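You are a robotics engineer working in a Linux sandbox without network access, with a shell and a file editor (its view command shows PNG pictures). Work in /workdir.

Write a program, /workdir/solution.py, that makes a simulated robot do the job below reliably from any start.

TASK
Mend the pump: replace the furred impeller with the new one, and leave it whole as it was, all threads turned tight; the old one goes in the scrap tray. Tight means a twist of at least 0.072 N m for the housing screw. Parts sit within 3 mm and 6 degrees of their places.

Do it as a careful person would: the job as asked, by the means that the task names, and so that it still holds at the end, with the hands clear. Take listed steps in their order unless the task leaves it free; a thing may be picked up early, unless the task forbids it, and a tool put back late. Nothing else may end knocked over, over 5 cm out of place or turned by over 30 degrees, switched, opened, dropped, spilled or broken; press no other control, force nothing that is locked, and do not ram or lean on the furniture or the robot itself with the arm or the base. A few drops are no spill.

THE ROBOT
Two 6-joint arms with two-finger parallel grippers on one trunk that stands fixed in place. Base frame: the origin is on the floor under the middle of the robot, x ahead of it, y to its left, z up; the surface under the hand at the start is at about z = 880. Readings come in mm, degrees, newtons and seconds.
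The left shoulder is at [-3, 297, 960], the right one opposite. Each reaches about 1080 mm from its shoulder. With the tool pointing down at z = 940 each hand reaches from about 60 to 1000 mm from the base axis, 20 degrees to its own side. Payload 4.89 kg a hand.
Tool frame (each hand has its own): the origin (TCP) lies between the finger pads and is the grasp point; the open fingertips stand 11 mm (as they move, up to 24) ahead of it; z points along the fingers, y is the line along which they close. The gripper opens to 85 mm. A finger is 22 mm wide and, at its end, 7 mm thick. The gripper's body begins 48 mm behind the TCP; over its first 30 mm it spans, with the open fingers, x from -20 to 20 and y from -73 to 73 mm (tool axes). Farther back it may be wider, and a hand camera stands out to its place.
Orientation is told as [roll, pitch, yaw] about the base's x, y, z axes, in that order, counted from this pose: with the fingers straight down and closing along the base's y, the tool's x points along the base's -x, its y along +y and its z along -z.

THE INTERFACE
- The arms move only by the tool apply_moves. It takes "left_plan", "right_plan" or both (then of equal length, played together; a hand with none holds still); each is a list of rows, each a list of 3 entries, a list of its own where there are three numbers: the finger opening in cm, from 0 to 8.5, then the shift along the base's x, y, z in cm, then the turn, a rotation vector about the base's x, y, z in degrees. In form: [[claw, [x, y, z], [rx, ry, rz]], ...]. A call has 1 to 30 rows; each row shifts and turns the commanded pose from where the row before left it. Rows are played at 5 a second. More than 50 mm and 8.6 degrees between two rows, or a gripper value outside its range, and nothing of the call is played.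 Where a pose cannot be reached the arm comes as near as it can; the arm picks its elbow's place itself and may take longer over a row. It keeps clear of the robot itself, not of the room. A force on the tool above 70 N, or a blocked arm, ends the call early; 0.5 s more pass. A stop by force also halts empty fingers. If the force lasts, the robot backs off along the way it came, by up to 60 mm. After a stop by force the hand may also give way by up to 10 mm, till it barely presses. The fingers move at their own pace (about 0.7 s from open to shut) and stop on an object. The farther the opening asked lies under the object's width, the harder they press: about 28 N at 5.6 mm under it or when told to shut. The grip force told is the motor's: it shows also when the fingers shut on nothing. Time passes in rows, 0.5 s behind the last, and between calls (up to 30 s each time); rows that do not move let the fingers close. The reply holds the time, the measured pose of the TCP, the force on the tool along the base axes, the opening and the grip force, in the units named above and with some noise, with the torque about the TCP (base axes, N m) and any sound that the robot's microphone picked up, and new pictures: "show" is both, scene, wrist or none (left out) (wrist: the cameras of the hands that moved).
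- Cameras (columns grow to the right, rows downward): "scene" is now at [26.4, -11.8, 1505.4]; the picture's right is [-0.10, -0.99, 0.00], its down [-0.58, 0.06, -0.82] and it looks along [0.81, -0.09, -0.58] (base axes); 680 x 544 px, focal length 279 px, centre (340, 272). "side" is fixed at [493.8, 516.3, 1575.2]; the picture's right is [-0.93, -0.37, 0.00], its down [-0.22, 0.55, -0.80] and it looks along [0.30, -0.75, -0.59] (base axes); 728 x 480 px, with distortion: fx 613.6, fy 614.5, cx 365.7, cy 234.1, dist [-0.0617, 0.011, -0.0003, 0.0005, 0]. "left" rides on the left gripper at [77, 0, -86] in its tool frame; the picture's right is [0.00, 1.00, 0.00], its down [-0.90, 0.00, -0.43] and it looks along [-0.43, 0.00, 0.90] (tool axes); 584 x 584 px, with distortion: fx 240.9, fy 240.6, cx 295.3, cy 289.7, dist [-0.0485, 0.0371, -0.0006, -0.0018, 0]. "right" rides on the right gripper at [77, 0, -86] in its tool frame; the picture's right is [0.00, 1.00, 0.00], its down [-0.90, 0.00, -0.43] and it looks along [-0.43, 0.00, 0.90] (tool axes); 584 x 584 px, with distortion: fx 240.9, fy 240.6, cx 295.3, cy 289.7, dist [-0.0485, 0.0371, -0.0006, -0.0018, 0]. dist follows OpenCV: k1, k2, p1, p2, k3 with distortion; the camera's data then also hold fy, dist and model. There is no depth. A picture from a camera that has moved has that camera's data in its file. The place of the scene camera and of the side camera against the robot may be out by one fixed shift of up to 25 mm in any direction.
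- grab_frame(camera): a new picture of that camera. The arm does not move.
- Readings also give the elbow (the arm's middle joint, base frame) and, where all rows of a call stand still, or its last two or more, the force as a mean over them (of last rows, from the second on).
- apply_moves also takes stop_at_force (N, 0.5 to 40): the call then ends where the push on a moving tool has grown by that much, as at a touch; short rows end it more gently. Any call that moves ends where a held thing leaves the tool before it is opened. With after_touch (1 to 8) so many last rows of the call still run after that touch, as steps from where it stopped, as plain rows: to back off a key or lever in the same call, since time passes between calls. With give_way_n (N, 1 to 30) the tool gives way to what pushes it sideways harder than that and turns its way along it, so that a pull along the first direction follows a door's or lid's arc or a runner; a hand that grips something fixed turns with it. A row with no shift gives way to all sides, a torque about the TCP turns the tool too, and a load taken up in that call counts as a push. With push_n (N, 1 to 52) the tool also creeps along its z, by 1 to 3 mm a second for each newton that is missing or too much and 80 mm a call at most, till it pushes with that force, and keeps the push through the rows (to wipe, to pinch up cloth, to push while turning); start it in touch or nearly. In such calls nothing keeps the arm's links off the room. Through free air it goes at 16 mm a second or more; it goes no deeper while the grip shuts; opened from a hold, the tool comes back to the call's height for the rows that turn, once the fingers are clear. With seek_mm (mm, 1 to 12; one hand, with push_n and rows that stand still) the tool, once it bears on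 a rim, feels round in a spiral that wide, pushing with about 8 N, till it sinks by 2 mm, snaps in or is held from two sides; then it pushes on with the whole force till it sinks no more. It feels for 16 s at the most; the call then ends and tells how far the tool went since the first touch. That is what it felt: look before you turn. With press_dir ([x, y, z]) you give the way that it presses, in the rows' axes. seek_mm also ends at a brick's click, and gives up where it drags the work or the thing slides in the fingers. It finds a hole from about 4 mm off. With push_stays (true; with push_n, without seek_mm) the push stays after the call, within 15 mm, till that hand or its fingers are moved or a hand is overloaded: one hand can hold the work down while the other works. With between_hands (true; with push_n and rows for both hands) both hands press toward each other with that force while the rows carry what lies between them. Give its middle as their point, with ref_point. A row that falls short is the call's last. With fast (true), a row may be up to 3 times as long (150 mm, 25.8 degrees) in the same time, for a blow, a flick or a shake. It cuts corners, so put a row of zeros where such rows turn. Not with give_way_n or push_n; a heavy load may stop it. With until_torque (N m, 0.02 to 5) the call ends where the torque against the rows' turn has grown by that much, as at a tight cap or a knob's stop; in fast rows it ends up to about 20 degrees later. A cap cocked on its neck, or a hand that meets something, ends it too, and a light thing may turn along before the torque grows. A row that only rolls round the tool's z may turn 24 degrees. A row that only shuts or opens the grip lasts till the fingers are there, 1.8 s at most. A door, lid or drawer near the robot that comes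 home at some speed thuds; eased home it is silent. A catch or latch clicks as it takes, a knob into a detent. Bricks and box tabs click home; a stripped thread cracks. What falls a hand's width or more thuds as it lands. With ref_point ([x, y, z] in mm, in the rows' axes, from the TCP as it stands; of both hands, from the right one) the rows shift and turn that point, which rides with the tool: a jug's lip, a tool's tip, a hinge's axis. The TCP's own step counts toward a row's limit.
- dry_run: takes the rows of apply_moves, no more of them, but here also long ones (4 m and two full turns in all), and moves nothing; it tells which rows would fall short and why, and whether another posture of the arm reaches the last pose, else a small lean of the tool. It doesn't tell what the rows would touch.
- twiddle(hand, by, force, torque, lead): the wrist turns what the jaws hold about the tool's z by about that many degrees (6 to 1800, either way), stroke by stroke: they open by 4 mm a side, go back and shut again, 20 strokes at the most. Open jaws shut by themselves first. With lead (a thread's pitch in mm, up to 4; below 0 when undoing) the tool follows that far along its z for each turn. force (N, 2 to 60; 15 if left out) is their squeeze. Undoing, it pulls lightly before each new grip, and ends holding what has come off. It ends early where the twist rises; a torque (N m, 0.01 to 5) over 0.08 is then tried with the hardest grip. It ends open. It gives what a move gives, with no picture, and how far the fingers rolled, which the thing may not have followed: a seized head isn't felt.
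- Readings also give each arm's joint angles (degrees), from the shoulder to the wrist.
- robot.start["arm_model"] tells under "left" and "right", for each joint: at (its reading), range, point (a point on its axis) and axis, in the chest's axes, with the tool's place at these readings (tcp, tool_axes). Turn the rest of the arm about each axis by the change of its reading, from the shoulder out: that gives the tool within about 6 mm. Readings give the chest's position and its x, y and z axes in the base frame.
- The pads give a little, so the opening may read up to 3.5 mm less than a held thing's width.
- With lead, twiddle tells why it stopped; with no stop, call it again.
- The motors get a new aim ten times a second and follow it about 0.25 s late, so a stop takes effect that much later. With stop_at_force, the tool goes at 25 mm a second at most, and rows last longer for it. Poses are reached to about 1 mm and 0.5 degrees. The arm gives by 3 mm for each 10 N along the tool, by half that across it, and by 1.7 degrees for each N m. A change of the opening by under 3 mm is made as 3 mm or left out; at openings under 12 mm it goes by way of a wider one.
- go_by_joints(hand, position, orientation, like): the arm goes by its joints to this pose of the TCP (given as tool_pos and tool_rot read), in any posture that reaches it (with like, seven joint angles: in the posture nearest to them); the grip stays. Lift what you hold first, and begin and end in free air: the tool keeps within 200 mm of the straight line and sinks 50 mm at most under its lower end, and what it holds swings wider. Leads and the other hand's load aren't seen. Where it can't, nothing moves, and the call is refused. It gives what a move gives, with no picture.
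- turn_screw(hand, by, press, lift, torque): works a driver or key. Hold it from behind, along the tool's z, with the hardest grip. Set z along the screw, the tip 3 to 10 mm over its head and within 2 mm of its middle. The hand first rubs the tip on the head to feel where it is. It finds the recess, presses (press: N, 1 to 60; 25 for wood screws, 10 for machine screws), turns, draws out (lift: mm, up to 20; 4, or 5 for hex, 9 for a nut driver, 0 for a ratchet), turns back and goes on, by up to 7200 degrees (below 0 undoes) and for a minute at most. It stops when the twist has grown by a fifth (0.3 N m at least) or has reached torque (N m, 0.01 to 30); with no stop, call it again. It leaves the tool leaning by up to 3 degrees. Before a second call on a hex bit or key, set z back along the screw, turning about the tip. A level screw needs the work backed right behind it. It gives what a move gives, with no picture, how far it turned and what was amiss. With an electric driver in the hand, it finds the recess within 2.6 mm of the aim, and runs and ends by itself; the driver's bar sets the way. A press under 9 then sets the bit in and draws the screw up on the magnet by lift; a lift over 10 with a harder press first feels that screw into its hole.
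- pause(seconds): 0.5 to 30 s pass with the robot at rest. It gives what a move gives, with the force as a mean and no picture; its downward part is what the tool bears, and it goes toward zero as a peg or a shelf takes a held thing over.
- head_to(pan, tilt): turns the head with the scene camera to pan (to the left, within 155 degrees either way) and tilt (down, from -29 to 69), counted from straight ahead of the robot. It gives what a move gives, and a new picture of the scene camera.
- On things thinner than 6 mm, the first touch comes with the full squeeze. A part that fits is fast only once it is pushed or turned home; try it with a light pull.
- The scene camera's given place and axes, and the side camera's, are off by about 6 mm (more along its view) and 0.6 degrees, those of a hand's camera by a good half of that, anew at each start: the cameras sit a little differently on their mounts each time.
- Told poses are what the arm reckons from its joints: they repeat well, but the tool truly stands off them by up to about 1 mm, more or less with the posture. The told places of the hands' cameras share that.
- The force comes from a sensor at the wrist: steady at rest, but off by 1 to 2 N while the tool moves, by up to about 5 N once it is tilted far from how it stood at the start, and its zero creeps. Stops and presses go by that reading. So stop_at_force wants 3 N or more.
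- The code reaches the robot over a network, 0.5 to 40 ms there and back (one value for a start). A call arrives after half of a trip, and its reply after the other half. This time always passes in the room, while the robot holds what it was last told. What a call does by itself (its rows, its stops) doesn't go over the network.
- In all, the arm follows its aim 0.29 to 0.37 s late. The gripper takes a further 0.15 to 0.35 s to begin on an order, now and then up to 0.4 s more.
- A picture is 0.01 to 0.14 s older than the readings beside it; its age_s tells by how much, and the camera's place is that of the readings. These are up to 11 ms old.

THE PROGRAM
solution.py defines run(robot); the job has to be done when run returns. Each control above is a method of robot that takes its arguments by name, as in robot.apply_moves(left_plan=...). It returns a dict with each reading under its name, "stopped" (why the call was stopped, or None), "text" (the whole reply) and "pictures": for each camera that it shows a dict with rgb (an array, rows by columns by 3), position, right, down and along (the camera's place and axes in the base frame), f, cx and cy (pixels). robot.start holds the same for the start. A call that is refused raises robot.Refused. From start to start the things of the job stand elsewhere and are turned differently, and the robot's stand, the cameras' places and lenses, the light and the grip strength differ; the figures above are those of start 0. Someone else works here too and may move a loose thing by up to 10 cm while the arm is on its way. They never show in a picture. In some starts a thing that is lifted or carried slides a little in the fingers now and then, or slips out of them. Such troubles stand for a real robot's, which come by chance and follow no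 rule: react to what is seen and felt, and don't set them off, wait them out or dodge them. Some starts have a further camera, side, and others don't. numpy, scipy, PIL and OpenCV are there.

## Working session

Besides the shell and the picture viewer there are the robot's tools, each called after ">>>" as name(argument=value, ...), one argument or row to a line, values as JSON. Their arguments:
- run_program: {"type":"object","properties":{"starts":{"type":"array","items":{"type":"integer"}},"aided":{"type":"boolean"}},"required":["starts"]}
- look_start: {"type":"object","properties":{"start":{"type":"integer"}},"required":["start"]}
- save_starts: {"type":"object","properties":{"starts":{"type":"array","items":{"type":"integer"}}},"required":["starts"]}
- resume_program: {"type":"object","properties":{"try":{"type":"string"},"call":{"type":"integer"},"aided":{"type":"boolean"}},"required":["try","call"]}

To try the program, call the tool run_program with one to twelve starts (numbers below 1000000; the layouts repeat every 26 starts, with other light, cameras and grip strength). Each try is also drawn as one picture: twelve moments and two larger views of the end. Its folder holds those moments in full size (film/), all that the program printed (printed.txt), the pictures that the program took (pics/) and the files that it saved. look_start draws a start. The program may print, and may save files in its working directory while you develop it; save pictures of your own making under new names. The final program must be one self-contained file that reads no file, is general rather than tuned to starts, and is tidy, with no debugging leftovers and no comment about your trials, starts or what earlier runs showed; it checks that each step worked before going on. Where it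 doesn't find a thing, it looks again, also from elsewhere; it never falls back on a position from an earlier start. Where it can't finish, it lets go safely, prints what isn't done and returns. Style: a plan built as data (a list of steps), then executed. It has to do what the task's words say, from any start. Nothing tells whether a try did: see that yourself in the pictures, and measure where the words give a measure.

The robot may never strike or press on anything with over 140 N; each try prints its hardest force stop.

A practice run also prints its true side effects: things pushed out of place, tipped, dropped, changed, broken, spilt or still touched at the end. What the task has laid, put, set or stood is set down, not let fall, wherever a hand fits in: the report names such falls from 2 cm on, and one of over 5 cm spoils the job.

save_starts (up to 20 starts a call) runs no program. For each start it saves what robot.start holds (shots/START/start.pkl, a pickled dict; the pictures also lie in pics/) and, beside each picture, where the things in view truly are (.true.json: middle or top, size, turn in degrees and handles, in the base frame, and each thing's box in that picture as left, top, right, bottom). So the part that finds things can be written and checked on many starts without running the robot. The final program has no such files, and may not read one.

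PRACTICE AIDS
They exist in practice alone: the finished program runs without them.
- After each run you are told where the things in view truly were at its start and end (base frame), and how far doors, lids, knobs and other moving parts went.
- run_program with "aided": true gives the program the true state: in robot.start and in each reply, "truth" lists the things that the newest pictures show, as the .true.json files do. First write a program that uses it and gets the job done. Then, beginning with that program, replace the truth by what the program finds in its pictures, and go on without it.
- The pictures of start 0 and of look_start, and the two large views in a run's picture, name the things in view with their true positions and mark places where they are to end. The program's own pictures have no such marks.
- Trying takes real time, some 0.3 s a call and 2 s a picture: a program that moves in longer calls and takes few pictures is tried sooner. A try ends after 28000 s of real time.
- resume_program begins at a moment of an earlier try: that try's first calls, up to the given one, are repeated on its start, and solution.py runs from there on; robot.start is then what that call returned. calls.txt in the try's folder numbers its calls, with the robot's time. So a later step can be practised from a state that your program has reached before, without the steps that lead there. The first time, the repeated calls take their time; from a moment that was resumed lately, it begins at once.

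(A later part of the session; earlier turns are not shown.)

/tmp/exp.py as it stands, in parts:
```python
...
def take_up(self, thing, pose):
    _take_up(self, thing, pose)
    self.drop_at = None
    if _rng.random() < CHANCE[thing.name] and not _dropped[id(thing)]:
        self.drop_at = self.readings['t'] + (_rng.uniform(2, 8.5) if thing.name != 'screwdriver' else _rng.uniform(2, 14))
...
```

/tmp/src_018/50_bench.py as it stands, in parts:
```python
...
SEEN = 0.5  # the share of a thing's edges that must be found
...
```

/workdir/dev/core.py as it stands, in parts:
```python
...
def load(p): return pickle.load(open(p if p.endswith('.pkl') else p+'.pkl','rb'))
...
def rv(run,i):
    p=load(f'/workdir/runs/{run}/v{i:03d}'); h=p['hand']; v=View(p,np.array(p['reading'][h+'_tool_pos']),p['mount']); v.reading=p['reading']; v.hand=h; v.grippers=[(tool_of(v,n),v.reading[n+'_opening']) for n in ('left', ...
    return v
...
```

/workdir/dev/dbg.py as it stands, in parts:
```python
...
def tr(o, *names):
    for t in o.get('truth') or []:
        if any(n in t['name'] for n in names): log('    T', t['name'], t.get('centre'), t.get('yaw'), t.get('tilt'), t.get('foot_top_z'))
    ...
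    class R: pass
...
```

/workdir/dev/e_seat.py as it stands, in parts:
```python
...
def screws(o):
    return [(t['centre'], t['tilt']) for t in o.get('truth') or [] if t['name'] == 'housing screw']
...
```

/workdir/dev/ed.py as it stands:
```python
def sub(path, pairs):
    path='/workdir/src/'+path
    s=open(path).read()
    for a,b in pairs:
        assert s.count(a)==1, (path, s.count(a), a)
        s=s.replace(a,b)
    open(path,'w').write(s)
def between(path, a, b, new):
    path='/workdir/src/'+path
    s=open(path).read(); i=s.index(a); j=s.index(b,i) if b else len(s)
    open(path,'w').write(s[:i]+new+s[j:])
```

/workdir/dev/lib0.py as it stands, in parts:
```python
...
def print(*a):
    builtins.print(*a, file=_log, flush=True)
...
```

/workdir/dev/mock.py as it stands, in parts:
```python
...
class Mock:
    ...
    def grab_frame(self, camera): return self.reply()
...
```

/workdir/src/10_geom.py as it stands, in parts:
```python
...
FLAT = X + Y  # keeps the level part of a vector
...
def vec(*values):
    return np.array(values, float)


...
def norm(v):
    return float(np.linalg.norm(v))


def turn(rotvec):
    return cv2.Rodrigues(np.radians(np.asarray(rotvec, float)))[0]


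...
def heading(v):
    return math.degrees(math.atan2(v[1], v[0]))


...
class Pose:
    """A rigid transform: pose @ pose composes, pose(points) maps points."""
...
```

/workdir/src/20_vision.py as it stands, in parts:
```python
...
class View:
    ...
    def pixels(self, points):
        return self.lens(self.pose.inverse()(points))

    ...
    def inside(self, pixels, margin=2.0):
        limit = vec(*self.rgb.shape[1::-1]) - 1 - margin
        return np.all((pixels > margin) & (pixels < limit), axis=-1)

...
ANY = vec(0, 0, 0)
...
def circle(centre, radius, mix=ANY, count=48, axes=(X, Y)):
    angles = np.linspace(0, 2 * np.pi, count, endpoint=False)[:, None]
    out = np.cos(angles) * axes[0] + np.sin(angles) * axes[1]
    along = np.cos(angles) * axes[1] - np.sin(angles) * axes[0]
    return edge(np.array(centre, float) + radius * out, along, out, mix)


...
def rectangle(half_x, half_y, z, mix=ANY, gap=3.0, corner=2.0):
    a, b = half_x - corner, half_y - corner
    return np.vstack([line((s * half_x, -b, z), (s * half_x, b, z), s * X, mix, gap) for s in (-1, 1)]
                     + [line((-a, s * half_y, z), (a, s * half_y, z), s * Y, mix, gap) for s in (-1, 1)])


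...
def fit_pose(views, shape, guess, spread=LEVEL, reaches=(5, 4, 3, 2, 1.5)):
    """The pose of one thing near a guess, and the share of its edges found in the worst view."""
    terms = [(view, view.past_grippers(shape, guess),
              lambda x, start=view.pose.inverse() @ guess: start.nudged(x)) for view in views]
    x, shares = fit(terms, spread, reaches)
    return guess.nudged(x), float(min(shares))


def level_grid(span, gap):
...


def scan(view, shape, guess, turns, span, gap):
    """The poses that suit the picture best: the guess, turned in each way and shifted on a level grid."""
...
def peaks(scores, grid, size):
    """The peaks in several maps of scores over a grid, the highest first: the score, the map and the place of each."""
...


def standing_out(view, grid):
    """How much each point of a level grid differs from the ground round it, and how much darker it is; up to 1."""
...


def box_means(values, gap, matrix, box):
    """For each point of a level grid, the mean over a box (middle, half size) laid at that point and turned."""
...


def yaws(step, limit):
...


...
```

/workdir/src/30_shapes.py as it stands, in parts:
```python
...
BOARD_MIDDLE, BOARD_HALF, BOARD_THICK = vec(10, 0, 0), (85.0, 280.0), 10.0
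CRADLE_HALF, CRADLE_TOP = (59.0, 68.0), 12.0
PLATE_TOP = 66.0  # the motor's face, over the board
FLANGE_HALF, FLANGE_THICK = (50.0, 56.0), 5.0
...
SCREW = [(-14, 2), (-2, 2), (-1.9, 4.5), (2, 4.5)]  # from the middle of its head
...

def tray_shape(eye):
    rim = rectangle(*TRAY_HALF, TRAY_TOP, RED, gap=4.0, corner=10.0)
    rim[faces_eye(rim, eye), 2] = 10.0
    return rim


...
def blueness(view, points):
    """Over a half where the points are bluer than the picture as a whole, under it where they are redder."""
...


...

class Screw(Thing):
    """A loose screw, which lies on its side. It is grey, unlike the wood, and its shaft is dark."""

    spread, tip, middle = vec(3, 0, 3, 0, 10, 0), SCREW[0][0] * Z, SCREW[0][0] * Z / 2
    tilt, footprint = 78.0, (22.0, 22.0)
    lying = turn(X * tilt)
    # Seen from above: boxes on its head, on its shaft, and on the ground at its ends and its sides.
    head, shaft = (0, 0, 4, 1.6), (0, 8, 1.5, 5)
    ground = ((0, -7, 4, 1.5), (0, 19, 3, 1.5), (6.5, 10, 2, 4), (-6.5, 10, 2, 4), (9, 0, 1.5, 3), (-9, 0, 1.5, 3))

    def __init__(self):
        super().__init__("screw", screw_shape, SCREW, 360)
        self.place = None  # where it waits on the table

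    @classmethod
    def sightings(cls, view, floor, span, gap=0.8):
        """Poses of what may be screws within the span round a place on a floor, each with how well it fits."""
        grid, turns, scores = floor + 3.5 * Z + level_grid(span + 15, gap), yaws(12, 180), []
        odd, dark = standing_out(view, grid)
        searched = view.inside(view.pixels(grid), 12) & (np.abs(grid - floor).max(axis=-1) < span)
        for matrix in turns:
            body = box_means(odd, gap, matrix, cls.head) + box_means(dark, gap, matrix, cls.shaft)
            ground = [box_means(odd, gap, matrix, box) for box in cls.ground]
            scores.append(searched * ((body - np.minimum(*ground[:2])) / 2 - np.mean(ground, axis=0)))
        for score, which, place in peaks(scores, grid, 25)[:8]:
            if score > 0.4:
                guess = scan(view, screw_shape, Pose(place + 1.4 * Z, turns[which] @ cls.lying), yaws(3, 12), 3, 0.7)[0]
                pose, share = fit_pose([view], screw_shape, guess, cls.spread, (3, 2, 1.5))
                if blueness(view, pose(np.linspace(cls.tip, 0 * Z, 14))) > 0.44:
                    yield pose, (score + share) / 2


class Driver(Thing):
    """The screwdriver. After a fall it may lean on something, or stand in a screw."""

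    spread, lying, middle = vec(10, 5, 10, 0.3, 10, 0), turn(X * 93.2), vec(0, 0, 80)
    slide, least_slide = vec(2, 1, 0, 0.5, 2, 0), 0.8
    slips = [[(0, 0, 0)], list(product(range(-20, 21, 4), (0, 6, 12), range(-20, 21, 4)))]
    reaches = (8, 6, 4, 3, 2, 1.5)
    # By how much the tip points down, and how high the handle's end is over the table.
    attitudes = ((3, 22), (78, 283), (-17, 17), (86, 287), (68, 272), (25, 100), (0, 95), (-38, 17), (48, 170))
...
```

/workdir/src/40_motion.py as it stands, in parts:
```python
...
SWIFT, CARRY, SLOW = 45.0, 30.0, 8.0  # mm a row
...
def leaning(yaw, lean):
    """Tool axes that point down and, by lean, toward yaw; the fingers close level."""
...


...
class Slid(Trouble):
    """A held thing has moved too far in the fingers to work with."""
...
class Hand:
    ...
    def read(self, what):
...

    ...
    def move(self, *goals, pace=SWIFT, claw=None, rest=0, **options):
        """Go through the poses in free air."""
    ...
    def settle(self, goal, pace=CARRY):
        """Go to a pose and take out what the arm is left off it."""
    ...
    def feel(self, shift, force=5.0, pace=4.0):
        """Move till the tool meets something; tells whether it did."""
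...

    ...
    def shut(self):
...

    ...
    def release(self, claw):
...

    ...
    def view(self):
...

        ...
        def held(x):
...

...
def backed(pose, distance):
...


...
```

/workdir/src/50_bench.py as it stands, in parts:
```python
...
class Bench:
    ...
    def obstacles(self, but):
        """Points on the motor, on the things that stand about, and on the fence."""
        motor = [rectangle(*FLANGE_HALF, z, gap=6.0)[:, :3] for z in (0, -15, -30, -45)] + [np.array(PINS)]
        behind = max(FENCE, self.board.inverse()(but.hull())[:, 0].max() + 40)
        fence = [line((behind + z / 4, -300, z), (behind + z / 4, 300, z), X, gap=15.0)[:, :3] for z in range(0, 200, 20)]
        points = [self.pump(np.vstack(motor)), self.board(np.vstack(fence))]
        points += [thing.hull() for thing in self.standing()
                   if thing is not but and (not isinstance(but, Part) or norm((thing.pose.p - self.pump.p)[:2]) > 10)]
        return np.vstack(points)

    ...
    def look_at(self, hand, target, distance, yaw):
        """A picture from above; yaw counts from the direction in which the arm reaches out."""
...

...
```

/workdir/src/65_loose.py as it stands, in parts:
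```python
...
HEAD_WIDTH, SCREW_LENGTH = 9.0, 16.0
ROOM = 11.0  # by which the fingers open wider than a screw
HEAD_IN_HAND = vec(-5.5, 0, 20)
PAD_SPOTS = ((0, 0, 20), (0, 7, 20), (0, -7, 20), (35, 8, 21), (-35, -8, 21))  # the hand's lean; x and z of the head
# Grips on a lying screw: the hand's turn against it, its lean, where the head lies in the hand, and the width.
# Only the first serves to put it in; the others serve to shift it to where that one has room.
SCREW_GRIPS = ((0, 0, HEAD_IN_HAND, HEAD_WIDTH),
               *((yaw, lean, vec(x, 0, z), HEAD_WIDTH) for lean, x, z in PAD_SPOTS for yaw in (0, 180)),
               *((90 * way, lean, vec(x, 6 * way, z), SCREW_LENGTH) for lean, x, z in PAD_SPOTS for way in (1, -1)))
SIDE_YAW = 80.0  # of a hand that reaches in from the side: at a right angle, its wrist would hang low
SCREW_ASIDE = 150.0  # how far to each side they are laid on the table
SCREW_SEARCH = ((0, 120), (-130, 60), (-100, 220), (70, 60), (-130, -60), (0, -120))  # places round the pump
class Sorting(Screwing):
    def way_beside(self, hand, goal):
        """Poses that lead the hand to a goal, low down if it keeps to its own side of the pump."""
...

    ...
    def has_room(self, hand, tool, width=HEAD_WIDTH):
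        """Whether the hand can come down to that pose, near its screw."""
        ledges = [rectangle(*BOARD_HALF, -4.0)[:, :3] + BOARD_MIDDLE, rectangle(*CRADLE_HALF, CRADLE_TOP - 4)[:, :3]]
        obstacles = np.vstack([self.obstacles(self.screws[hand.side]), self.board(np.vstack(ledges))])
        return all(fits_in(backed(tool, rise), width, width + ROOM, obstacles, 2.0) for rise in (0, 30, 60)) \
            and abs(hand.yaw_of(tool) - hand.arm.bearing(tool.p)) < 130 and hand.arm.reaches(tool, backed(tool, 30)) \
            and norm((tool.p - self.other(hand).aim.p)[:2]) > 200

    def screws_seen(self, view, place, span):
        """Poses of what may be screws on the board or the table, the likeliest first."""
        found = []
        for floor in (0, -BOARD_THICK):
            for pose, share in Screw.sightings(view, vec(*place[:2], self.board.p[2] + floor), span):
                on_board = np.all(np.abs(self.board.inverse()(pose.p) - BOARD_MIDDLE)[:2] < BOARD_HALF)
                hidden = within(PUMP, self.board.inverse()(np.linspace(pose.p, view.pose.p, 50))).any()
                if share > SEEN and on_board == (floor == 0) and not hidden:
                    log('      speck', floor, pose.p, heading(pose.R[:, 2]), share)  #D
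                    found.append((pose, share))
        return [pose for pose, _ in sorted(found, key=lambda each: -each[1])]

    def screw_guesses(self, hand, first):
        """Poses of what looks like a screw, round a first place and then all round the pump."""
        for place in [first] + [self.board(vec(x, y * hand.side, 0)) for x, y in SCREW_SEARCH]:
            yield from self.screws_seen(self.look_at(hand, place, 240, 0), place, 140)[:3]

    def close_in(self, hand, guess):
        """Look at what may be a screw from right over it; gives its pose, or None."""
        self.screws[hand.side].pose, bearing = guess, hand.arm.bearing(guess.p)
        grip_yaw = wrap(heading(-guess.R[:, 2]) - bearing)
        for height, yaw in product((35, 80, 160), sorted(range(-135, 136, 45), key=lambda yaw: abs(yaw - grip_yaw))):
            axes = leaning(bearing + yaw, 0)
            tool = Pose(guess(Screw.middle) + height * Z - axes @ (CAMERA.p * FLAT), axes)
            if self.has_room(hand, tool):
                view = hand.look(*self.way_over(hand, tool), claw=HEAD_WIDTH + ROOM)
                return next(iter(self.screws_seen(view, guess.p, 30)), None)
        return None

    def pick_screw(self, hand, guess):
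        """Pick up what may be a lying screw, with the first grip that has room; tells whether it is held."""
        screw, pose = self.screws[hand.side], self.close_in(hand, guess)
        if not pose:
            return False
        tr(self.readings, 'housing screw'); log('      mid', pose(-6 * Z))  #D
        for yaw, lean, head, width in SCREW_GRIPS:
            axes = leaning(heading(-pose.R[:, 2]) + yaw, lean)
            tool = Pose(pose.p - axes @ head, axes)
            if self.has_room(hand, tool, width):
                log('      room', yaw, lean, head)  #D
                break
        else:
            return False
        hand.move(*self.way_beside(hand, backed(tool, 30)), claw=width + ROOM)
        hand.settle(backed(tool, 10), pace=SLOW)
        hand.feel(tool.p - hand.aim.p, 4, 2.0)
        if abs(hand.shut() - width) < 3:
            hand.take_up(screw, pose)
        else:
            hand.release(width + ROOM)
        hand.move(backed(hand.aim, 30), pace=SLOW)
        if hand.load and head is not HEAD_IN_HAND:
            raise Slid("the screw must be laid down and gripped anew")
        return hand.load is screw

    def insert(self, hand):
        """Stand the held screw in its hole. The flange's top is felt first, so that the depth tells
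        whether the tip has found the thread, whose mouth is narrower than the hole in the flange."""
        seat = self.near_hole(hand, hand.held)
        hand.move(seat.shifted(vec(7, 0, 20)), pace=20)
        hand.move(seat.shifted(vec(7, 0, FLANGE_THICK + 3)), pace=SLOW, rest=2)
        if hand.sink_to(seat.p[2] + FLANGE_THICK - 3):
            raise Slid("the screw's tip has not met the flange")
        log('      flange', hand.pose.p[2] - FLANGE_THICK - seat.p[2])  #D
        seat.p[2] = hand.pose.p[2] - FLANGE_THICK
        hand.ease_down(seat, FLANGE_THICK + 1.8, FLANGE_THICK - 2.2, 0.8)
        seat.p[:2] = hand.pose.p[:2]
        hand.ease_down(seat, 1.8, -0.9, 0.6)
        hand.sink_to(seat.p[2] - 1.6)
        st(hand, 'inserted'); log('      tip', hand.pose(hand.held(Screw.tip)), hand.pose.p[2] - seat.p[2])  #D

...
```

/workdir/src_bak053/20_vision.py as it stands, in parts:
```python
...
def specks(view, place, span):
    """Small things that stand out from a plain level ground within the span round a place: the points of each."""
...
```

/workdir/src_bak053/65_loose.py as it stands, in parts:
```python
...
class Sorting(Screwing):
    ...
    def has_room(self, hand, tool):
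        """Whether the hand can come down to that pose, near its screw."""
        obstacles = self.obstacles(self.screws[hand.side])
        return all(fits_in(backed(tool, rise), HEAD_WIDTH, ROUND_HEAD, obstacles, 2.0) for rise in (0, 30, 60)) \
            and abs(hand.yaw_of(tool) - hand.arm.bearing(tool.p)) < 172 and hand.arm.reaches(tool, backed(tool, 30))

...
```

View /tmp/a.png

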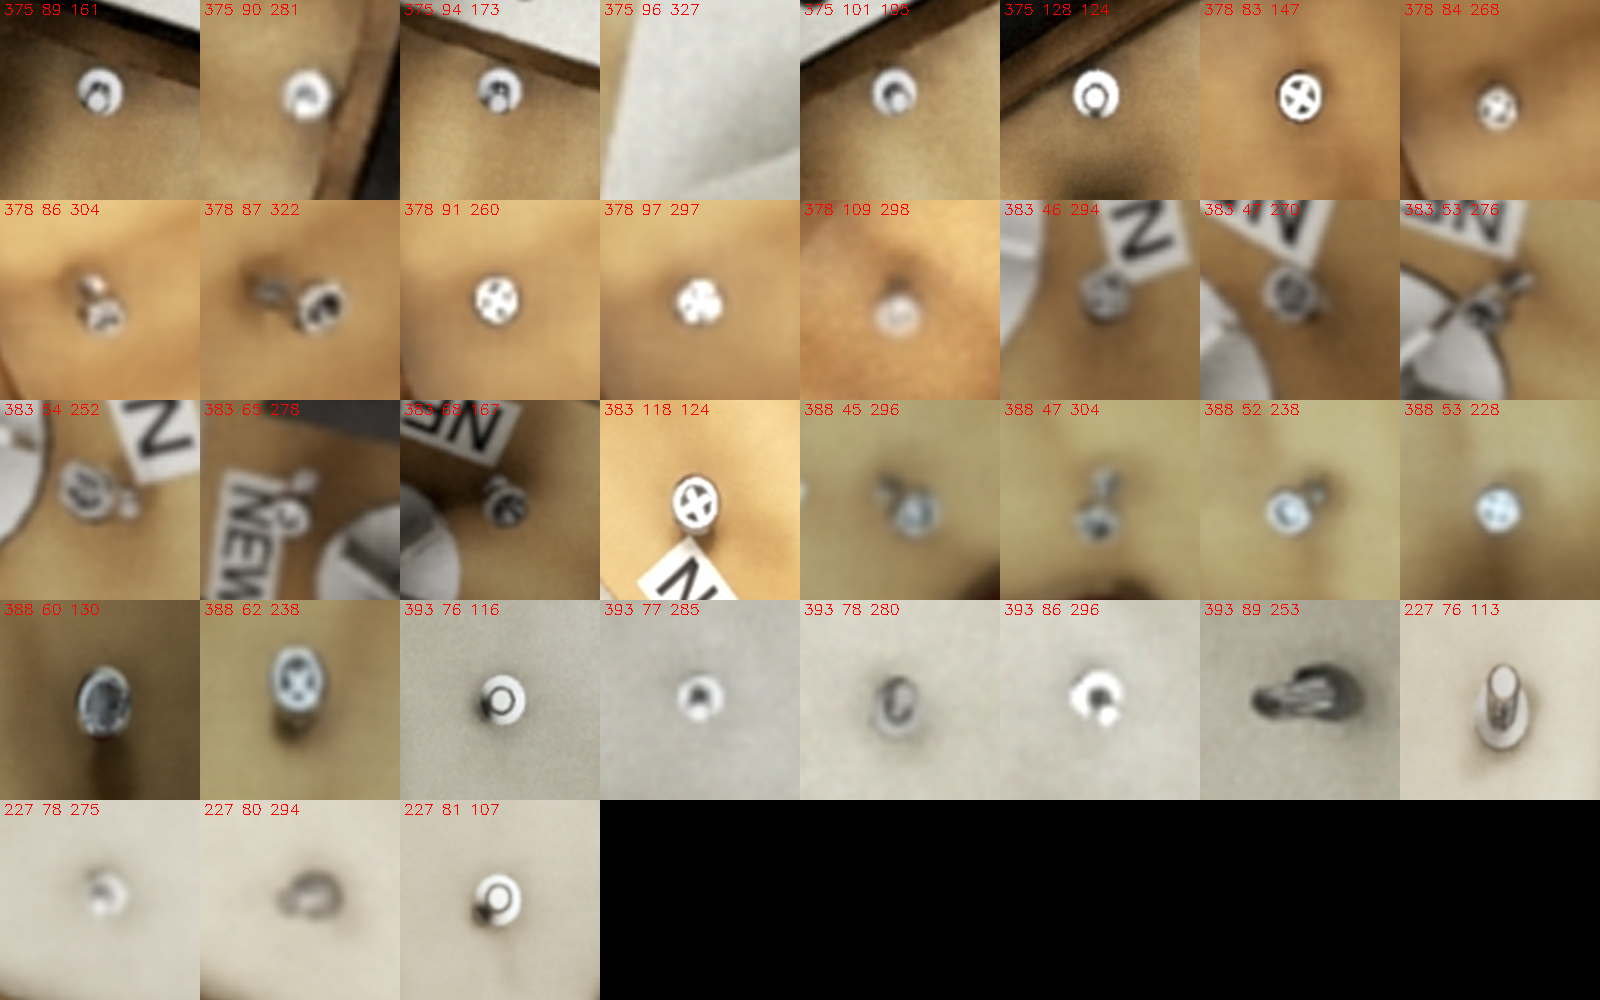

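```bash
cd /workdir && cat > dev/t97.py <<'E'
import sys,time; sys.path.insert(0,'/workdir/dev')
from core import *
def log(*a): pass
def disc_shape(eye): return circle(0*Z,4.5,ANY,30)
def standing(view,floor,span,gap=.8):
    grid=floor+3.5*Z+level_grid(span+15,gap)
    odd,dark=standing_out(view,grid)
    searched = view.inside(view.pixels(grid), 12) & (np.abs(grid - floor).max(axis=-1) < span)
    ground=[box_means(odd,gap,m,(0,11,4,2)) for m in yaws(45,180)]
    body=box_means(odd,gap,np.eye(3),(0,0,4,4))
    sc=searched*(body-np.mean(ground,axis=0))/(0.15+body)
    out=[]
    for score,_,place in peaks([sc],grid,25)[:6]:
        guess=scan(view,disc_shape,Pose(place),[np.eye(3)],4,.7)[0]
        pose,share=fit_pose([view],disc_shape,guess,vec(3,3,6,0,0,0),(2,1.5))
        out.append((round(float(score),2),round(share,2),round(float(blueness(view,pose(circle(0*Z,3,count=8)[:,:3]))),2),pose))
    return out
boards={}
def board_of(run):
    if run not in boards:
        st=eval(open(sorted(glob.glob(f'runs/{run}/step_*'),key=lambda f:int(f.split('_')[-1][:-4]))[5]).read()); boards[run]=Pose(st['board'][1],np.array(st['board'][2]))
    return boards[run]
if __name__=='__main__':
  rng=np.random.default_rng(0)
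  cases=pickle.load(open('/tmp/standcases.pkl','rb'))+[('055_start393',74,vec(595,-152,888),180,110)]
  for run,i,c,tilt,d in cases:
    v=rv(run,i); span=30 if d<200 else 140; b=board_of(run)
    place=vec(*(c+rng.uniform(-1,1,3)*span/2)[:2],b.p[2]-10*(c[2]<893))
    r=sorted(standing(v,place,span),key=lambda x:-x[0]-x[1])
    class J: board=b
    ly=[(round(s,2),round(norm((p.p-c)[:2]))) for p,s in Screw.sightings(v,place,span) if norm((p.p-c)[:2])<15]
    print(run[-3:],i,round(d),'lying',ly,[(*x[:3],round(norm((x[3].p-c)[:2]))) for x in r[:4]])
  print('--- lying close-ups')
  for run,i,c,S,d in pickle.load(open('/tmp/screwcases.pkl','rb')):
    if d>160: continue
    v=rv(run,i); b=board_of(run); place=vec(*c[:2],b.p[2]-10*(c[2]<888))
    r=sorted(standing(v,place,30),key=lambda x:-x[0]-x[1])
    ly=[(round(s,2),round(norm((p.p-c)[:2]))) for p,s in Screw.sightings(v,place,30)]
    print(run[-3:],i,round(d),'lying',ly[:2],[(*x[:3],round(norm((x[3].p-c)[:2]))) for x in r[:2]])
E
python3 dev/t97.py
```

```text
375 89 161 lying [] [(0.64, 0.73, 0.55, 1), (0.54, 0.37, 0.32, 40), (0.61, 0.1, 0.33, 21), (0.46, 0.17, 0.28, 17)]
375 90 281 lying [] [(0.71, 1.0, 0.55, 1), (0.81, 0.77, 0.55, 79), (0.67, 0.83, 0.51, 118), (0.75, 0.73, 0.37, 59)]
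375 94 173 lying [] [(0.53, 0.97, 0.52, 1), (0.47, 1.0, 0.49, 26), (0.56, 0.27, 0.35, 30), (0.5, 0.3, 0.46, 39)]
375 96 327 lying [] [(0.81, 0.73, 0.54, 142), (0.77, 0.57, 0.51, 158), (0.74, 0.57, 0.56, 245), (0.73, 0.5, 0.54, 91)]
375 101 195 lying [] [(0.54, 0.93, 0.59, 1), (0.59, 0.57, 0.28, 36), (0.59, 0.47, 0.32, 27), (0.49, 0.4, 0.33, 23)]
375 128 124 lying [] [(0.56, 1.0, 0.58, 1), (0.46, 0.17, 0.44, 55), (0.49, 0.07, 0.4, 16), (0.4, 0.13, 0.4, 38)]
378 83 147 lying [(np.float32(0.4), 1)] [(0.75, 0.57, 0.65, 1), (0.65, 0.2, 0.38, 31), (0.47, 0.13, 0.43, 44), (0.3, 0.2, 0.43, 35)]
378 84 268 lying [] [(0.74, 0.77, 0.6, 4), (0.6, 0.6, 0.37, 171), (0.69, 0.47, 0.56, 94), (0.62, 0.53, 0.38, 121)]
378 86 304 lying [] [(0.8, 1.0, 0.5, 162), (0.65, 0.83, 0.52, 8), (0.65, 0.77, 0.46, 125), (0.68, 0.53, 0.31, 78)]
378 87 322 lying [(np.float32(0.64), 6)] [(0.68, 0.83, 0.51, 8), (0.68, 0.67, 0.4, 5), (0.74, 0.57, 0.5, 83), (0.76, 0.5, 0.41, 120)]
378 91 260 lying [] [(0.76, 0.83, 0.51, 114), (0.78, 0.77, 0.57, 1), (0.67, 0.57, 0.49, 82), (0.69, 0.53, 0.46, 100)]
378 97 297 lying [] [(0.81, 0.77, 0.57, 114), (0.79, 0.6, 0.6, 1), (0.68, 0.5, 0.53, 116), (0.71, 0.47, 0.46, 154)]
378 109 298 lying [(np.float32(0.5), 4)] [(0.74, 1.0, 0.57, 7), (0.72, 0.67, 0.49, 186), (0.75, 0.57, 0.51, 136), (0.7, 0.6, 0.48, 218)]
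383 46 294 lying [] [(0.74, 0.73, 0.56, 131), (0.74, 0.47, 0.54, 174), (0.7, 0.4, 0.53, 141), (0.64, 0.43, 0.5, 117)]
383 47 270 lying [] [(0.75, 0.87, 0.58, 141), (0.69, 0.67, 0.45, 195), (0.65, 0.57, 0.54, 179), (0.7, 0.47, 0.49, 146)]
383 53 276 lying [] [(0.68, 0.63, 0.53, 102), (0.68, 0.6, 0.47, 63), (0.7, 0.5, 0.53, 162), (0.68, 0.47, 0.43, 76)]
383 54 252 lying [] [(0.73, 0.6, 0.49, 184), (0.64, 0.57, 0.29, 43), (0.64, 0.47, 0.53, 183), (0.63, 0.37, 0.48, 95)]
383 65 278 lying [] [(0.75, 0.77, 0.6, 102), (0.71, 0.63, 0.56, 146), (0.71, 0.6, 0.6, 186), (0.71, 0.52, 0.22, 85)]
383 68 167 lying [(np.float32(0.4), 4)] [(0.42, 0.67, 0.58, 5), (0.45, 0.53, 0.61, 26), (0.42, 0.5, 0.57, 41), (0.55, 0.27, 0.59, 37)]
383 118 124 lying [(np.float32(0.36), 11)] [(0.66, 1.0, 0.62, 1), (0.78, 0.67, 0.42, 38), (0.53, 0.4, 0.61, 36), (0.4, 0.27, 0.59, 20)]
388 45 296 lying [(np.float32(0.6), 4)] [(0.75, 0.9, 0.56, 194), (0.73, 0.57, 0.54, 8), (0.63, 0.6, 0.57, 64), (0.64, 0.53, 0.54, 69)]
388 47 304 lying [] [(0.7, 0.57, 0.29, 60), (0.74, 0.5, 0.38, 154), (0.7, 0.53, 0.56, 208), (0.76, 0.43, 0.55, 177)]
388 52 238 lying [(np.float32(0.56), 3)] [(0.7, 1.0, 0.53, 7), (0.69, 0.57, 0.47, 224), (0.75, 0.5, 0.51, 180), (0.67, 0.4, 0.55, 117)]
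388 53 228 lying [] [(0.71, 1.0, 0.56, 4), (0.76, 0.37, 0.57, 97), (0.7, 0.37, 0.52, 173), (0.68, 0.27, 0.54, 190)]
388 60 130 lying [(np.float32(0.55), 1)] [(0.68, 0.6, 0.61, 1), (0.65, 0.0, 0.35, 35), (0.42, 0.17, 0.24, 41), (0.42, 0.13, 0.41, 26)]
388 62 238 lying [(np.float32(0.46), 3)] [(0.72, 0.9, 0.6, 138), (0.78, 0.7, 0.6, 4), (0.79, 0.63, 0.6, 118), (0.72, 0.3, 0.58, 79)]
393 76 116 lying [(np.float32(0.53), 0)] [(0.79, 0.93, 0.65, 0), (0.6, 0.33, 0.54, 46), (0.6, 0.23, 0.57, 37), (0.59, 0.2, 0.56, 40)]
393 77 285 lying [] [(0.71, 1.0, 0.54, 0), (0.65, 0.77, 0.15, 96), (0.8, 0.4, 0.31, 104), (0.71, 0.37, 0.34, 115)]
393 78 280 lying [(np.float32(0.53), 7)] [(0.74, 0.63, 0.39, 100), (0.71, 0.57, 0.56, 107), (0.77, 0.4, 0.57, 2), (0.67, 0.43, 0.59, 144)]
393 86 296 lying [] [(0.68, 0.77, 0.19, 95), (0.74, 0.7, 0.53, 1), (0.8, 0.53, 0.32, 104), (0.72, 0.4, 0.34, 112)]
393 89 253 lying [(np.float32(0.62), 1)] [(0.73, 0.77, 0.52, 1), (0.81, 0.6, 0.51, 206), (0.69, 0.6, 0.27, 157), (0.75, 0.53, 0.28, 94)]
227 76 113 lying [(np.float32(0.46), 6)] [(0.78, 0.53, 0.56, 3), (0.61, 0.17, 0.46, 29), (0.62, 0.13, 0.49, 39), (0.15, 0.0, 0.57, 24)]
227 78 275 lying [] [(0.65, 0.8, 0.56, 1), (0.68, 0.73, 0.18, 81), (0.8, 0.37, 0.35, 106), (0.67, 0.5, 0.21, 136)]
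227 80 294 lying [(np.float32(0.59), 8)] [(0.78, 0.83, 0.53, 1), (0.69, 0.6, 0.4, 199), (0.81, 0.43, 0.34, 106), (0.66, 0.53, 0.35, 176)]
227 81 107 lying [(np.float32(0.51), 1)] [(0.79, 0.9, 0.65, 0), (0.59, 0.07, 0.58, 39), (0.59, 0.07, 0.57, 29), (0.58, 0.07, 0.58, 29)]
393 74 110 lying [(np.float32(0.48), 1)] [(0.73, 1.0, 0.51, 6), (0.42, 0.23, 0.51, 33), (0.33, 0.17, 0.5, 24), (0.15, 0.0, 0.5, 25)]
--- lying close-ups
338 75 113 lying [(np.float32(0.76), 5)] [(0.72, 0.33, 0.61, 3), (0.22, 0.3, 0.6, 44)]
338 77 126 lying [(np.float32(0.73), 5)] [(0.76, 0.47, 0.56, 4), (0.59, 0.07, 0.52, 34)]
339 69 117 lying [(np.float32(0.68), 5)] [(0.75, 0.53, 0.61, 2), (0.48, 0.0, 0.59, 34)]
339 71 116 lying [(np.float32(0.68), 5)] [(0.75, 0.37, 0.62, 2), (0.48, 0.0, 0.59, 30)]
339 73 119 lying [(np.float32(0.72), 6)] [(0.77, 0.63, 0.61, 2), (0.41, 0.0, 0.6, 32)]
340 73 122 lying [(np.float32(0.7), 6)] [(0.78, 0.53, 0.62, 2), (0.32, 0.0, 0.61, 27)]
340 75 122 lying [(np.float32(0.74), 5)] [(0.77, 0.6, 0.59, 4), (0.41, 0.0, 0.56, 32)]
340 76 132 lying [(np.float32(0.72), 9), (np.float32(0.34), 33)] [(0.75, 0.77, 0.58, 4), (0.55, 0.23, 0.51, 27)]
340 78 121 lying [(np.float32(0.74), 6), (np.float32(0.39), 31)] [(0.76, 0.47, 0.61, 5), (0.58, 0.13, 0.58, 27)]
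341 69 129 lying [(np.float32(0.73), 6), (np.float32(0.62), 5)] [(0.8, 0.53, 0.59, 3), (0.32, 0.0, 0.58, 33)]
341 71 122 lying [(np.float32(0.74), 6)] [(0.78, 0.53, 0.61, 4), (0.52, 0.1, 0.58, 36)]
342 75 122 lying [(np.float32(0.75), 6)] [(0.74, 0.57, 0.58, 4), (0.49, 0.13, 0.55, 36)]
342 77 122 lying [(np.float32(0.72), 5)] [(0.76, 0.57, 0.56, 2), (0.61, 0.33, 0.52, 26)]
342 79 118 lying [(np.float32(0.71), 5)] [(0.76, 0.53, 0.57, 3), (0.59, 0.13, 0.54, 32)]
347 73 120 lying [(np.float32(0.68), 6)] [(0.75, 0.8, 0.62, 3), (0.31, 0.0, 0.6, 33)]
347 75 113 lying [(np.float32(0.73), 6)] [(0.76, 0.67, 0.62, 4), (0.46, 0.0, 0.6, 28)]
349 73 116 lying [(np.float32(0.66), 6)] [(0.74, 0.83, 0.58, 3), (0.41, 0.33, 0.58, 39)]
349 75 123 lying [(np.float32(0.74), 5)] [(0.77, 0.6, 0.62, 3), (0.48, 0.0, 0.59, 29)]
352 70 119 lying [(np.float32(0.77), 6)] [(0.78, 0.63, 0.6, 2), (0.36, 0.0, 0.59, 33)]
352 72 123 lying [(np.float32(0.8), 5)] [(0.78, 0.73, 0.62, 4), (0.46, 0.0, 0.59, 33)]
353 73 122 lying [(np.float32(0.69), 5)] [(0.78, 0.67, 0.6, 2), (0.36, 0.0, 0.58, 35)]
353 75 122 lying [(np.float32(0.72), 5)] [(0.79, 0.57, 0.6, 3), (0.42, 0.0, 0.59, 30)]
355 76 119 lying [(np.float32(0.78), 6)] [(0.73, 0.5, 0.59, 5), (0.56, 0.17, 0.56, 35)]
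355 78 122 lying [(np.float32(0.76), 6)] [(0.76, 0.63, 0.61, 4), (0.5, 0.2, 0.59, 30)]
359 54 159 lying [(np.float32(0.56), 10), (np.float32(0.54), 3)] [(0.66, 0.6, 0.52, 2), (0.47, 0.2, 0.67, 36)]
360 69 120 lying [(np.float32(0.73), 5)] [(0.78, 0.47, 0.59, 3), (0.33, 0.0, 0.59, 33)]
360 71 113 lying [(np.float32(0.72), 5)] [(0.76, 0.6, 0.61, 4), (0.55, 0.0, 0.58, 33)]
364 59 154 lying [(np.float32(0.73), 6)] [(0.71, 0.63, 0.55, 3), (0.55, 0.5, 0.58, 35)]
364 73 119 lying [(np.float32(0.72), 5)] [(0.74, 0.4, 0.58, 4), (0.62, 0.17, 0.54, 26)]
364 75 114 lying [(np.float32(0.71), 5)] [(0.78, 0.5, 0.56, 4), (0.55, 0.0, 0.54, 30)]
365 73 118 lying [(np.float32(0.7), 5)] [(0.76, 0.6, 0.6, 2), (0.42, 0.0, 0.58, 30)]
365 75 119 lying [(np.float32(0.78), 6)] [(0.76, 0.53, 0.59, 4), (0.5, 0.0, 0.56, 32)]
367 83 128 lying [(np.float32(0.77), 6)] [(0.76, 0.67, 0.61, 2), (0.44, 0.0, 0.58, 33)]
367 87 114 lying [(np.float32(0.73), 6), (np.float32(0.39), 23)] [(0.7, 0.63, 0.55, 6), (0.59, 0.43, 0.58, 42)]
367 88 114 lying [(np.float32(0.72), 5), (np.float32(0.4), 23)] [(0.69, 0.67, 0.55, 6), (0.6, 0.23, 0.61, 27)]
370 68 154 lying [(np.float32(0.71), 6)] [(0.69, 0.57, 0.52, 5), (0.31, 0.07, 0.5, 30)]
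370 74 156 lying [(np.float32(0.61), 6)] [(0.68, 0.7, 0.53, 0), (0.5, 0.37, 0.53, 26)]
373 105 120 lying [(np.float32(0.75), 5)] [(0.79, 0.5, 0.59, 4), (0.5, 0.03, 0.56, 34)]
374 99 124 lying [(np.float32(0.74), 5)] [(0.78, 0.37, 0.59, 2), (0.34, 0.0, 0.58, 30)]
375 85 119 lying [(np.float32(0.73), 6)] [(0.78, 0.5, 0.53, 3), (0.32, 0.1, 0.5, 33)]
375 87 130 lying [(np.float32(0.74), 6)] [(0.76, 0.7, 0.59, 5), (0.5, 0.1, 0.56, 30)]
376 61 159 lying [(np.float32(0.7), 7), (np.float32(0.34), 29)] [(0.69, 0.73, 0.53, 3), (0.6, 0.4, 0.56, 33)]
376 82 117 lying [(np.float32(0.73), 6)] [(0.74, 0.53, 0.58, 3), (0.57, 0.03, 0.55, 28)]
376 83 117 lying [(np.float32(0.66), 6)] [(0.7, 0.33, 0.56, 5), (0.2, 0.3, 0.57, 39)]
376 85 123 lying [(np.float32(0.71), 5)] [(0.77, 0.5, 0.59, 4), (0.41, 0.0, 0.57, 31)]
378 81 116 lying [(np.float32(0.74), 6)] [(0.76, 0.53, 0.61, 4), (0.31, 0.0, 0.6, 37)]
378 88 116 lying [(np.float32(0.58), 5)] [(0.73, 0.67, 0.54, 4), (0.37, 0.0, 0.51, 42)]
378 90 116 lying [(np.float32(0.61), 6)] [(0.73, 0.57, 0.54, 5), (0.33, 0.0, 0.52, 36)]
378 102 116 lying [(np.float32(0.67), 6)] [(0.75, 0.4, 0.55, 4), (0.41, 0.0, 0.52, 31)]
379 82 116 lying [(np.float32(0.68), 5)] [(0.76, 0.43, 0.6, 3), (0.45, 0.0, 0.6, 30)]
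379 83 118 lying [(np.float32(0.54), 6), (np.float32(0.4), 28)] [(0.6, 0.53, 0.65, 3), (0.5, 0.27, 0.63, 13)]
379 85 117 lying [(np.float32(0.34), 11), (np.float32(0.44), 34)] [(0.62, 0.53, 0.55, 5), (0.53, 0.4, 0.55, 10)]
379 91 117 lying [(np.float32(0.77), 6)] [(0.78, 0.53, 0.6, 4), (0.37, 0.0, 0.57, 31)]
380 74 117 lying [(np.float32(0.8), 5)] [(0.76, 0.5, 0.58, 2), (0.51, 0.0, 0.56, 32)]
380 77 117 lying [(np.float32(0.73), 6)] [(0.78, 0.43, 0.55, 4), (0.47, 0.03, 0.52, 30)]
380 81 129 lying [(np.float32(0.82), 6)] [(0.8, 0.73, 0.52, 4), (0.5, 0.37, 0.5, 37)]
381 74 122 lying [(np.float32(0.74), 6)] [(0.74, 0.5, 0.59, 4), (0.51, 0.1, 0.56, 36)]
381 76 117 lying [(np.float32(0.72), 6)] [(0.77, 0.43, 0.61, 4), (0.51, 0.0, 0.58, 32)]
382 77 123 lying [(np.float32(0.67), 6)] [(0.77, 0.57, 0.61, 2), (0.33, 0.0, 0.59, 30)]
382 78 114 lying [(np.float32(0.51), 7)] [(0.62, 0.6, 0.6, 5), (0.48, 0.3, 0.5, 20)]
382 83 122 lying [(np.float32(0.39), 4)] [(0.58, 0.5, 0.49, 4), (0.11, 0.1, 0.44, 42)]
382 88 122 lying [(np.float32(0.7), 5)] [(0.76, 0.37, 0.6, 4), (0.37, 0.03, 0.56, 36)]
384 85 118 lying [(np.float32(0.69), 6)] [(0.78, 0.37, 0.59, 3), (0.37, 0.0, 0.57, 30)]
384 87 118 lying [(np.float32(0.64), 6)] [(0.78, 0.33, 0.59, 4), (0.37, 0.0, 0.57, 31)]
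384 88 128 lying [(np.float32(0.61), 5)] [(0.73, 0.5, 0.56, 6), (0.45, 0.0, 0.55, 34)]
384 90 118 lying [(np.float32(0.67), 6)] [(0.79, 0.33, 0.54, 3), (0.31, 0.0, 0.53, 30)]
384 125 118 lying [(np.float32(0.63), 6), (np.float32(0.47), 29)] [(0.78, 0.63, 0.41, 29), (0.69, 0.6, 0.56, 5)]
384 126 118 lying [(np.float32(0.65), 6), (np.float32(0.47), 29)] [(0.69, 0.6, 0.56, 4), (0.77, 0.43, 0.41, 29)]
385 91 115 lying [(np.float32(0.69), 6), (np.float32(0.54), 5)] [(0.76, 0.5, 0.62, 4), (0.4, 0.0, 0.61, 31)]
385 93 119 lying [(np.float32(0.7), 6)] [(0.76, 0.57, 0.61, 4), (0.49, 0.0, 0.59, 30)]
385 94 119 lying [(np.float32(0.67), 6)] [(0.79, 0.6, 0.53, 4), (0.45, 0.1, 0.52, 45)]
385 96 120 lying [(np.float32(0.72), 6)] [(0.79, 0.57, 0.54, 4), (0.46, 0.17, 0.52, 42)]
386 75 120 lying [(np.float32(0.74), 6)] [(0.77, 0.43, 0.6, 3), (0.2, 0.0, 0.6, 33)]
386 77 125 lying [(np.float32(0.77), 6)] [(0.75, 0.53, 0.61, 4), (0.55, 0.0, 0.59, 29)]
386 78 125 lying [(np.float32(0.7), 6)] [(0.77, 0.57, 0.52, 4), (0.32, 0.0, 0.52, 33)]
```

```bash
cd /workdir && cp -r src src_bak056 && python3 - <<'E'
import sys; sys.path.insert(0,'dev')
from ed import *
sub('30_shapes.py',[
('''CRADLE_HALF, CRADLE_TOP = (59.0, 68.0), 12.0
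''','''# The board itself and the cradle, the rack and the peg on it: the middle, the half size and the height of each.
FIXTURES = ((BOARD_MIDDLE, BOARD_HALF, 0.0), (vec(0, 0, 0), (59.0, 68.0), 12.0),
            (vec(-20, -227, 0), (12.0, 40.0), 16.0), (vec(-20, -130, 0), (2.5, 2.5), 16.0))
'''),
('''def tray_shape(eye):''','''def head_shape(eye):
    return circle(0 * Z, SCREW[-1][1], ANY, 30)


def tray_shape(eye):'''),
])
between('30_shapes.py','class Screw(Thing)','class Driver(Thing)','''class Screw(Thing):
    """A loose screw. It is grey, unlike the wood. It lies on its side, but after a fall it may stand on either end."""

    gap, spread, tip, middle = 0.8, vec(3, 0, 3, 0, 10, 0), SCREW[0][0] * Z, SCREW[0][0] * Z / 2
    tilt, footprint = 78.0, (22.0, 22.0)
    lying = turn(X * tilt)
    # Seen from above: boxes on its head, on its dark shaft, and on the ground at its ends and its sides.
    head, shaft = (0, 0, 4, 1.6), (0, 8, 1.5, 5)
    ground = ((0, -7, 4, 1.5), (0, 19, 3, 1.5), (6.5, 10, 2, 4), (-6.5, 10, 2, 4), (9, 0, 1.5, 3), (-9, 0, 1.5, 3))

    def __init__(self):
        super().__init__("screw", screw_shape, SCREW, 360)
        self.place = None  # where it waits on the table

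    def sightings(self, view, floor, span):
        """Poses of what may be screws within the span round a place on a floor, each with how well it fits."""
        grid = floor + 3.5 * Z + level_grid(span + 15, self.gap)
        odd, dark = standing_out(view, grid)
        searched = view.inside(view.pixels(grid), 12) & (np.abs(grid - floor).max(axis=-1) < span)
        return [*self.lying_ones(view, grid, searched, odd, dark), *self.standing_ones(view, grid, searched, odd)]

    def lying_ones(self, view, grid, searched, odd, dark):
        turns, scores = yaws(12, 180), []
        for matrix in turns:
            body = box_means(odd, self.gap, matrix, self.head) + box_means(dark, self.gap, matrix, self.shaft)
            ground = [box_means(odd, self.gap, matrix, box) for box in self.ground]
            scores.append(searched * ((body - np.minimum(*ground[:2])) / 2 - np.mean(ground, axis=0)))
        for score, which, place in peaks(scores, grid, 25)[:8]:
            if score > 0.4:
                guess = scan(view, self.shape, Pose(place + 1.4 * Z, turns[which] @ self.lying), yaws(3, 12), 3, 0.7)[0]
                pose, share = fit_pose([view], self.shape, guess, self.spread, (3, 2, 1.5))
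                if blueness(view, pose(np.linspace(self.tip, 0 * Z, 14))) > 0.44:
                    yield pose, (score + share) / 2

    def standing_ones(self, view, grid, searched, odd):
        """These are round specks. The head of a lying screw is one too, so they count for little."""
        body = box_means(odd, self.gap, np.eye(3), (0, 0, 4, 4))
        ground = np.mean([box_means(odd, self.gap, matrix, (0, 11, 4, 2)) for matrix in yaws(45, 180)], axis=0)
        for score, _, place in peaks([searched * (body - ground) / (0.15 + body)], grid, 25)[:6]:
            guess = scan(view, head_shape, Pose(place), [np.eye(3)], 4, 0.7)[0]
            pose, share = fit_pose([view], head_shape, guess, vec(3, 3, 6, 0, 0, 0), (2, 1.5))
            if blueness(view, pose(circle(0 * Z, 3, count=8)[:, :3])) > 0.48:
                yield Pose((*pose.p[:2], place[2] + 9)), SEEN + (score + share - 1.15) / 9


''')
sub('50_bench.py',[
('''        """Points on the motor, on the things that stand about, and on the fence."""
''','''        """Points on the motor, on the board's fixtures, on the things that stand about, and on the fence."""
'''),
('''        points = [self.pump(np.vstack(motor)), self.board(np.vstack(fence))]
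''','''        fixtures = [rectangle(*half, top - 4)[:, :3] + middle for middle, half, top in FIXTURES]
        points = [self.pump(np.vstack(motor)), self.board(np.vstack(fence + fixtures))]
'''),
])
sub('65_loose.py',[
('''        ledges = [rectangle(*BOARD_HALF, -4.0)[:, :3] + BOARD_MIDDLE, rectangle(*CRADLE_HALF, CRADLE_TOP - 4)[:, :3]]
        obstacles = np.vstack([self.obstacles(self.screws[hand.side]), self.board(np.vstack(ledges))])
''','''        obstacles = self.obstacles(self.screws[hand.side])
'''),
('''    def screws_seen(self, view, place, span):''','''    def screws_seen(self, hand, view, place, span):'''),
('''        found = []
        for floor in (0, -BOARD_THICK):
            for pose, share in Screw.sightings(view,''','''        screw, found = self.screws[hand.side], []
        for floor in (0, -BOARD_THICK):
            for pose, share in screw.sightings(view,'''),
("heading(pose.R[:, 2]), share)  #D","heading(pose.R[:, 2]), round(pose.tilt), share)  #D"),
("self.screws_seen(self.look_at(hand, place, 240, 0), place, 140)[:3]","self.screws_seen(hand, self.look_at(hand, place, 240, 0), place, 140)[:5]"),
("self.screws_seen(view, guess.p, 30)","self.screws_seen(hand, view, guess.p, 40)"),
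("product((35, 80, 160)","product((40, 80, 160)"),
])
between('65_loose.py','    def pick_screw','    def insert','''    def reach_round(self, hand, pose):
        """Set the open fingers round a lying screw, with the first grip that has room; gives that grip, or None."""
        for grip in SCREW_GRIPS:
            axes = leaning(heading(-pose.R[:, 2]) + grip.yaw, grip.lean)
            tool = Pose(pose.p - axes @ grip.head, axes)
            if self.has_room(hand, tool, grip.width):
                log('      room', grip)  #D
                hand.move(*self.way_beside(hand, backed(tool, 30)), claw=grip.width + ROOM)
                hand.settle(backed(tool, 10), pace=SLOW)
                hand.feel(tool.p - hand.aim.p, 4, 2.0)
                return grip
        return None

    def tip_over(self, hand, pose):
        """Push a standing screw over with the inside of a finger, away from the pump."""
        if self.reach_round(hand, Pose(pose.p, Screw.lying)):
            closing = hand.aim.R[:, 1]
            hand.feel(closing * math.copysign(hand.claw / 2 + 12, closing @ (pose.p - self.pump.p)), 4, 2.0)
            hand.move(backed(hand.aim, 30), pace=SLOW)
            log('      tipped'); tr(self.robot.grab_frame(camera='scene'), 'housing screw')  #D

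    def pick_screw(self, hand, guess):
        """Pick up what may be a screw; tells whether it is held."""
        screw, pose = self.screws[hand.side], self.close_in(hand, guess)
        if pose and pose.tilt < 45:
            self.tip_over(hand, pose)
            pose = self.close_in(hand, pose)
        tr(self.readings, 'housing screw'); log('      mid', pose and pose(-6 * Z))  #D
        grip = pose and pose.tilt > 45 and self.reach_round(hand, pose)
        if not grip:
            return False
        if abs(hand.shut() - grip.width) < 3:
            hand.take_up(screw, pose)
        else:
            hand.release(grip.width + ROOM)
        hand.move(backed(hand.aim, 30), pace=SLOW)
        if hand.load and grip is not SCREW_GRIPS[0]:
            raise Slid("the screw must be laid down and gripped anew")
        return hand.load is screw

''')
between('65_loose.py','PAD_SPOTS =','SIDE_YAW =','''PAD_SPOTS = ((0, 0, 20), (0, 7, 20), (0, -7, 20), (35, 8, 21), (-35, -8, 21))  # the hand's lean; x and z of the head
# Grips on a lying screw: the hand's turn against it, its lean, where the head lies in the hand, and the width.
# Only the first serves to put it in; the others serve to shift it to where that one has room.
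Grip = namedtuple("Grip", "yaw lean head width")
SCREW_GRIPS = (Grip(0, 0, HEAD_IN_HAND, HEAD_WIDTH),
               *(Grip(yaw, lean, vec(x, 0, z), HEAD_WIDTH) for lean, x, z in PAD_SPOTS for yaw in (0, 180)),
               *(Grip(90 * s, lean, vec(x, 6 * s, z), SCREW_LENGTH) for lean, x, z in PAD_SPOTS for s in (1, -1)))
''')
E
cat > dev/t98.py <<'E'
import sys,time; sys.path.insert(0,'/workdir/dev')
from core import *
from t97 import board_of
def log(*a): pass
import core; core.log=log
part=int(sys.argv[1]); rng=np.random.default_rng(0)
class H: side=1
if part==0: cases=[(r,i,c,d) for r,i,c,t,d in pickle.load(open('/tmp/standcases.pkl','rb'))+[('055_start393',74,vec(595,-152,888),180,110)]]
else: cases=[(r,i,c,d) for r,i,c,S,d in pickle.load(open('/tmp/screwcases.pkl','rb')) if d<160]
for run,i,c,d in cases:
    class J: board=board_of(run); screws={1:Screw()}
    v=rv(run,i); span=40 if d<200 else 140
    r=Sorting.screws_seen(J,H,v,c+rng.uniform(-1,1,3)*FLAT*span/2,span)
    e=[('S' if p.tilt<45 else 'L')+str(round(norm((p(-6*Z)-c)[:2]))) for p in r]
    if part==0 or not e or e[0] not in ('L0','L1','L2'): print(run,i,round(d),e)
E
(python3 dev/t98.py 0 > /tmp/o0 & python3 dev/t98.py 1 > /tmp/o1; wait); cat /tmp/o0; echo; cat /tmp/o1; sed -n '150,200p' dev/mock.py
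```

```text
053_start375 89 161 []
053_start375 90 281 ['S1']
053_start375 94 173 []
053_start375 96 327 ['S162', 'S254', 'S101', 'S91', 'S202']
053_start375 101 195 []
053_start375 128 124 []
054_start378 83 147 ['S1']
054_start378 84 268 ['S4']
054_start378 86 304 ['S8', 'S140']
054_start378 87 322 ['L1', 'L210', 'S8']
054_start378 91 260 ['S1']
054_start378 97 297 ['S1']
054_start378 109 298 ['S7', 'S197', 'S186', 'S218']
054_start383 46 294 ['L182', 'L148']
054_start383 47 270 ['L197', 'S152', 'S146']
054_start383 53 276 ['S177']
054_start383 54 252 ['L187', 'L149', 'S187']
054_start383 65 278 ['L94', 'L56', 'S153']
054_start383 68 167 ['L32', 'S39']
054_start383 118 124 ['S1']
054_start388 45 296 ['L2', 'S8']
054_start388 47 304 ['L109', 'L118']
054_start388 52 238 ['L238', 'S7', 'L3', 'S190', 'S180']
054_start388 53 228 ['S4']
054_start388 60 130 ['L7', 'S1']
054_start388 62 238 ['L155', 'S4', 'L165']
055_start393 76 116 ['S0']
055_start393 77 285 ['S0']
055_start393 78 280 ['L1', 'S107', 'L112', 'S2']
055_start393 86 296 ['S1']
055_start393 89 253 ['L5', 'S1']
056_start227 76 113 ['S2']
056_start227 78 275 ['S1', 'L168']
056_start227 80 294 ['L3', 'S1']
056_start227 81 107 ['S0']
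055_start393 74 110 ['S6', 'L5']

052_start359 54 159 ['L5']
054_start376 61 159 ['L3', 'S3']
054_start382 78 114 ['L3']
054_start382 83 122 []
def _sight(view, floor, span):
    for k in ('s0', 's1'):
        p = M.th[k]
        if np.abs(p.p - floor)[:2].max() < span and abs(p.p[2] - 4.5 - floor[2]) < 3 and view.inside(view.pixels(p.p)): yield p, .8
Screw.sightings = staticmethod(_sight)
def rough_mount(views): return np.zeros(6)
if __name__ == '__main__':
    events = eval(sys.argv[2]) if len(sys.argv) > 2 else ()
    for s in eval(sys.argv[1]):
        M = Mock(s, events); builtins.print('start', s); run(M)
        builtins.print('   t', round(M.t), 'calls', M.calls, 'pics', M.pics, M.screw, {k: np.round(v.p).tolist() for k, v in M.th.items()})
```

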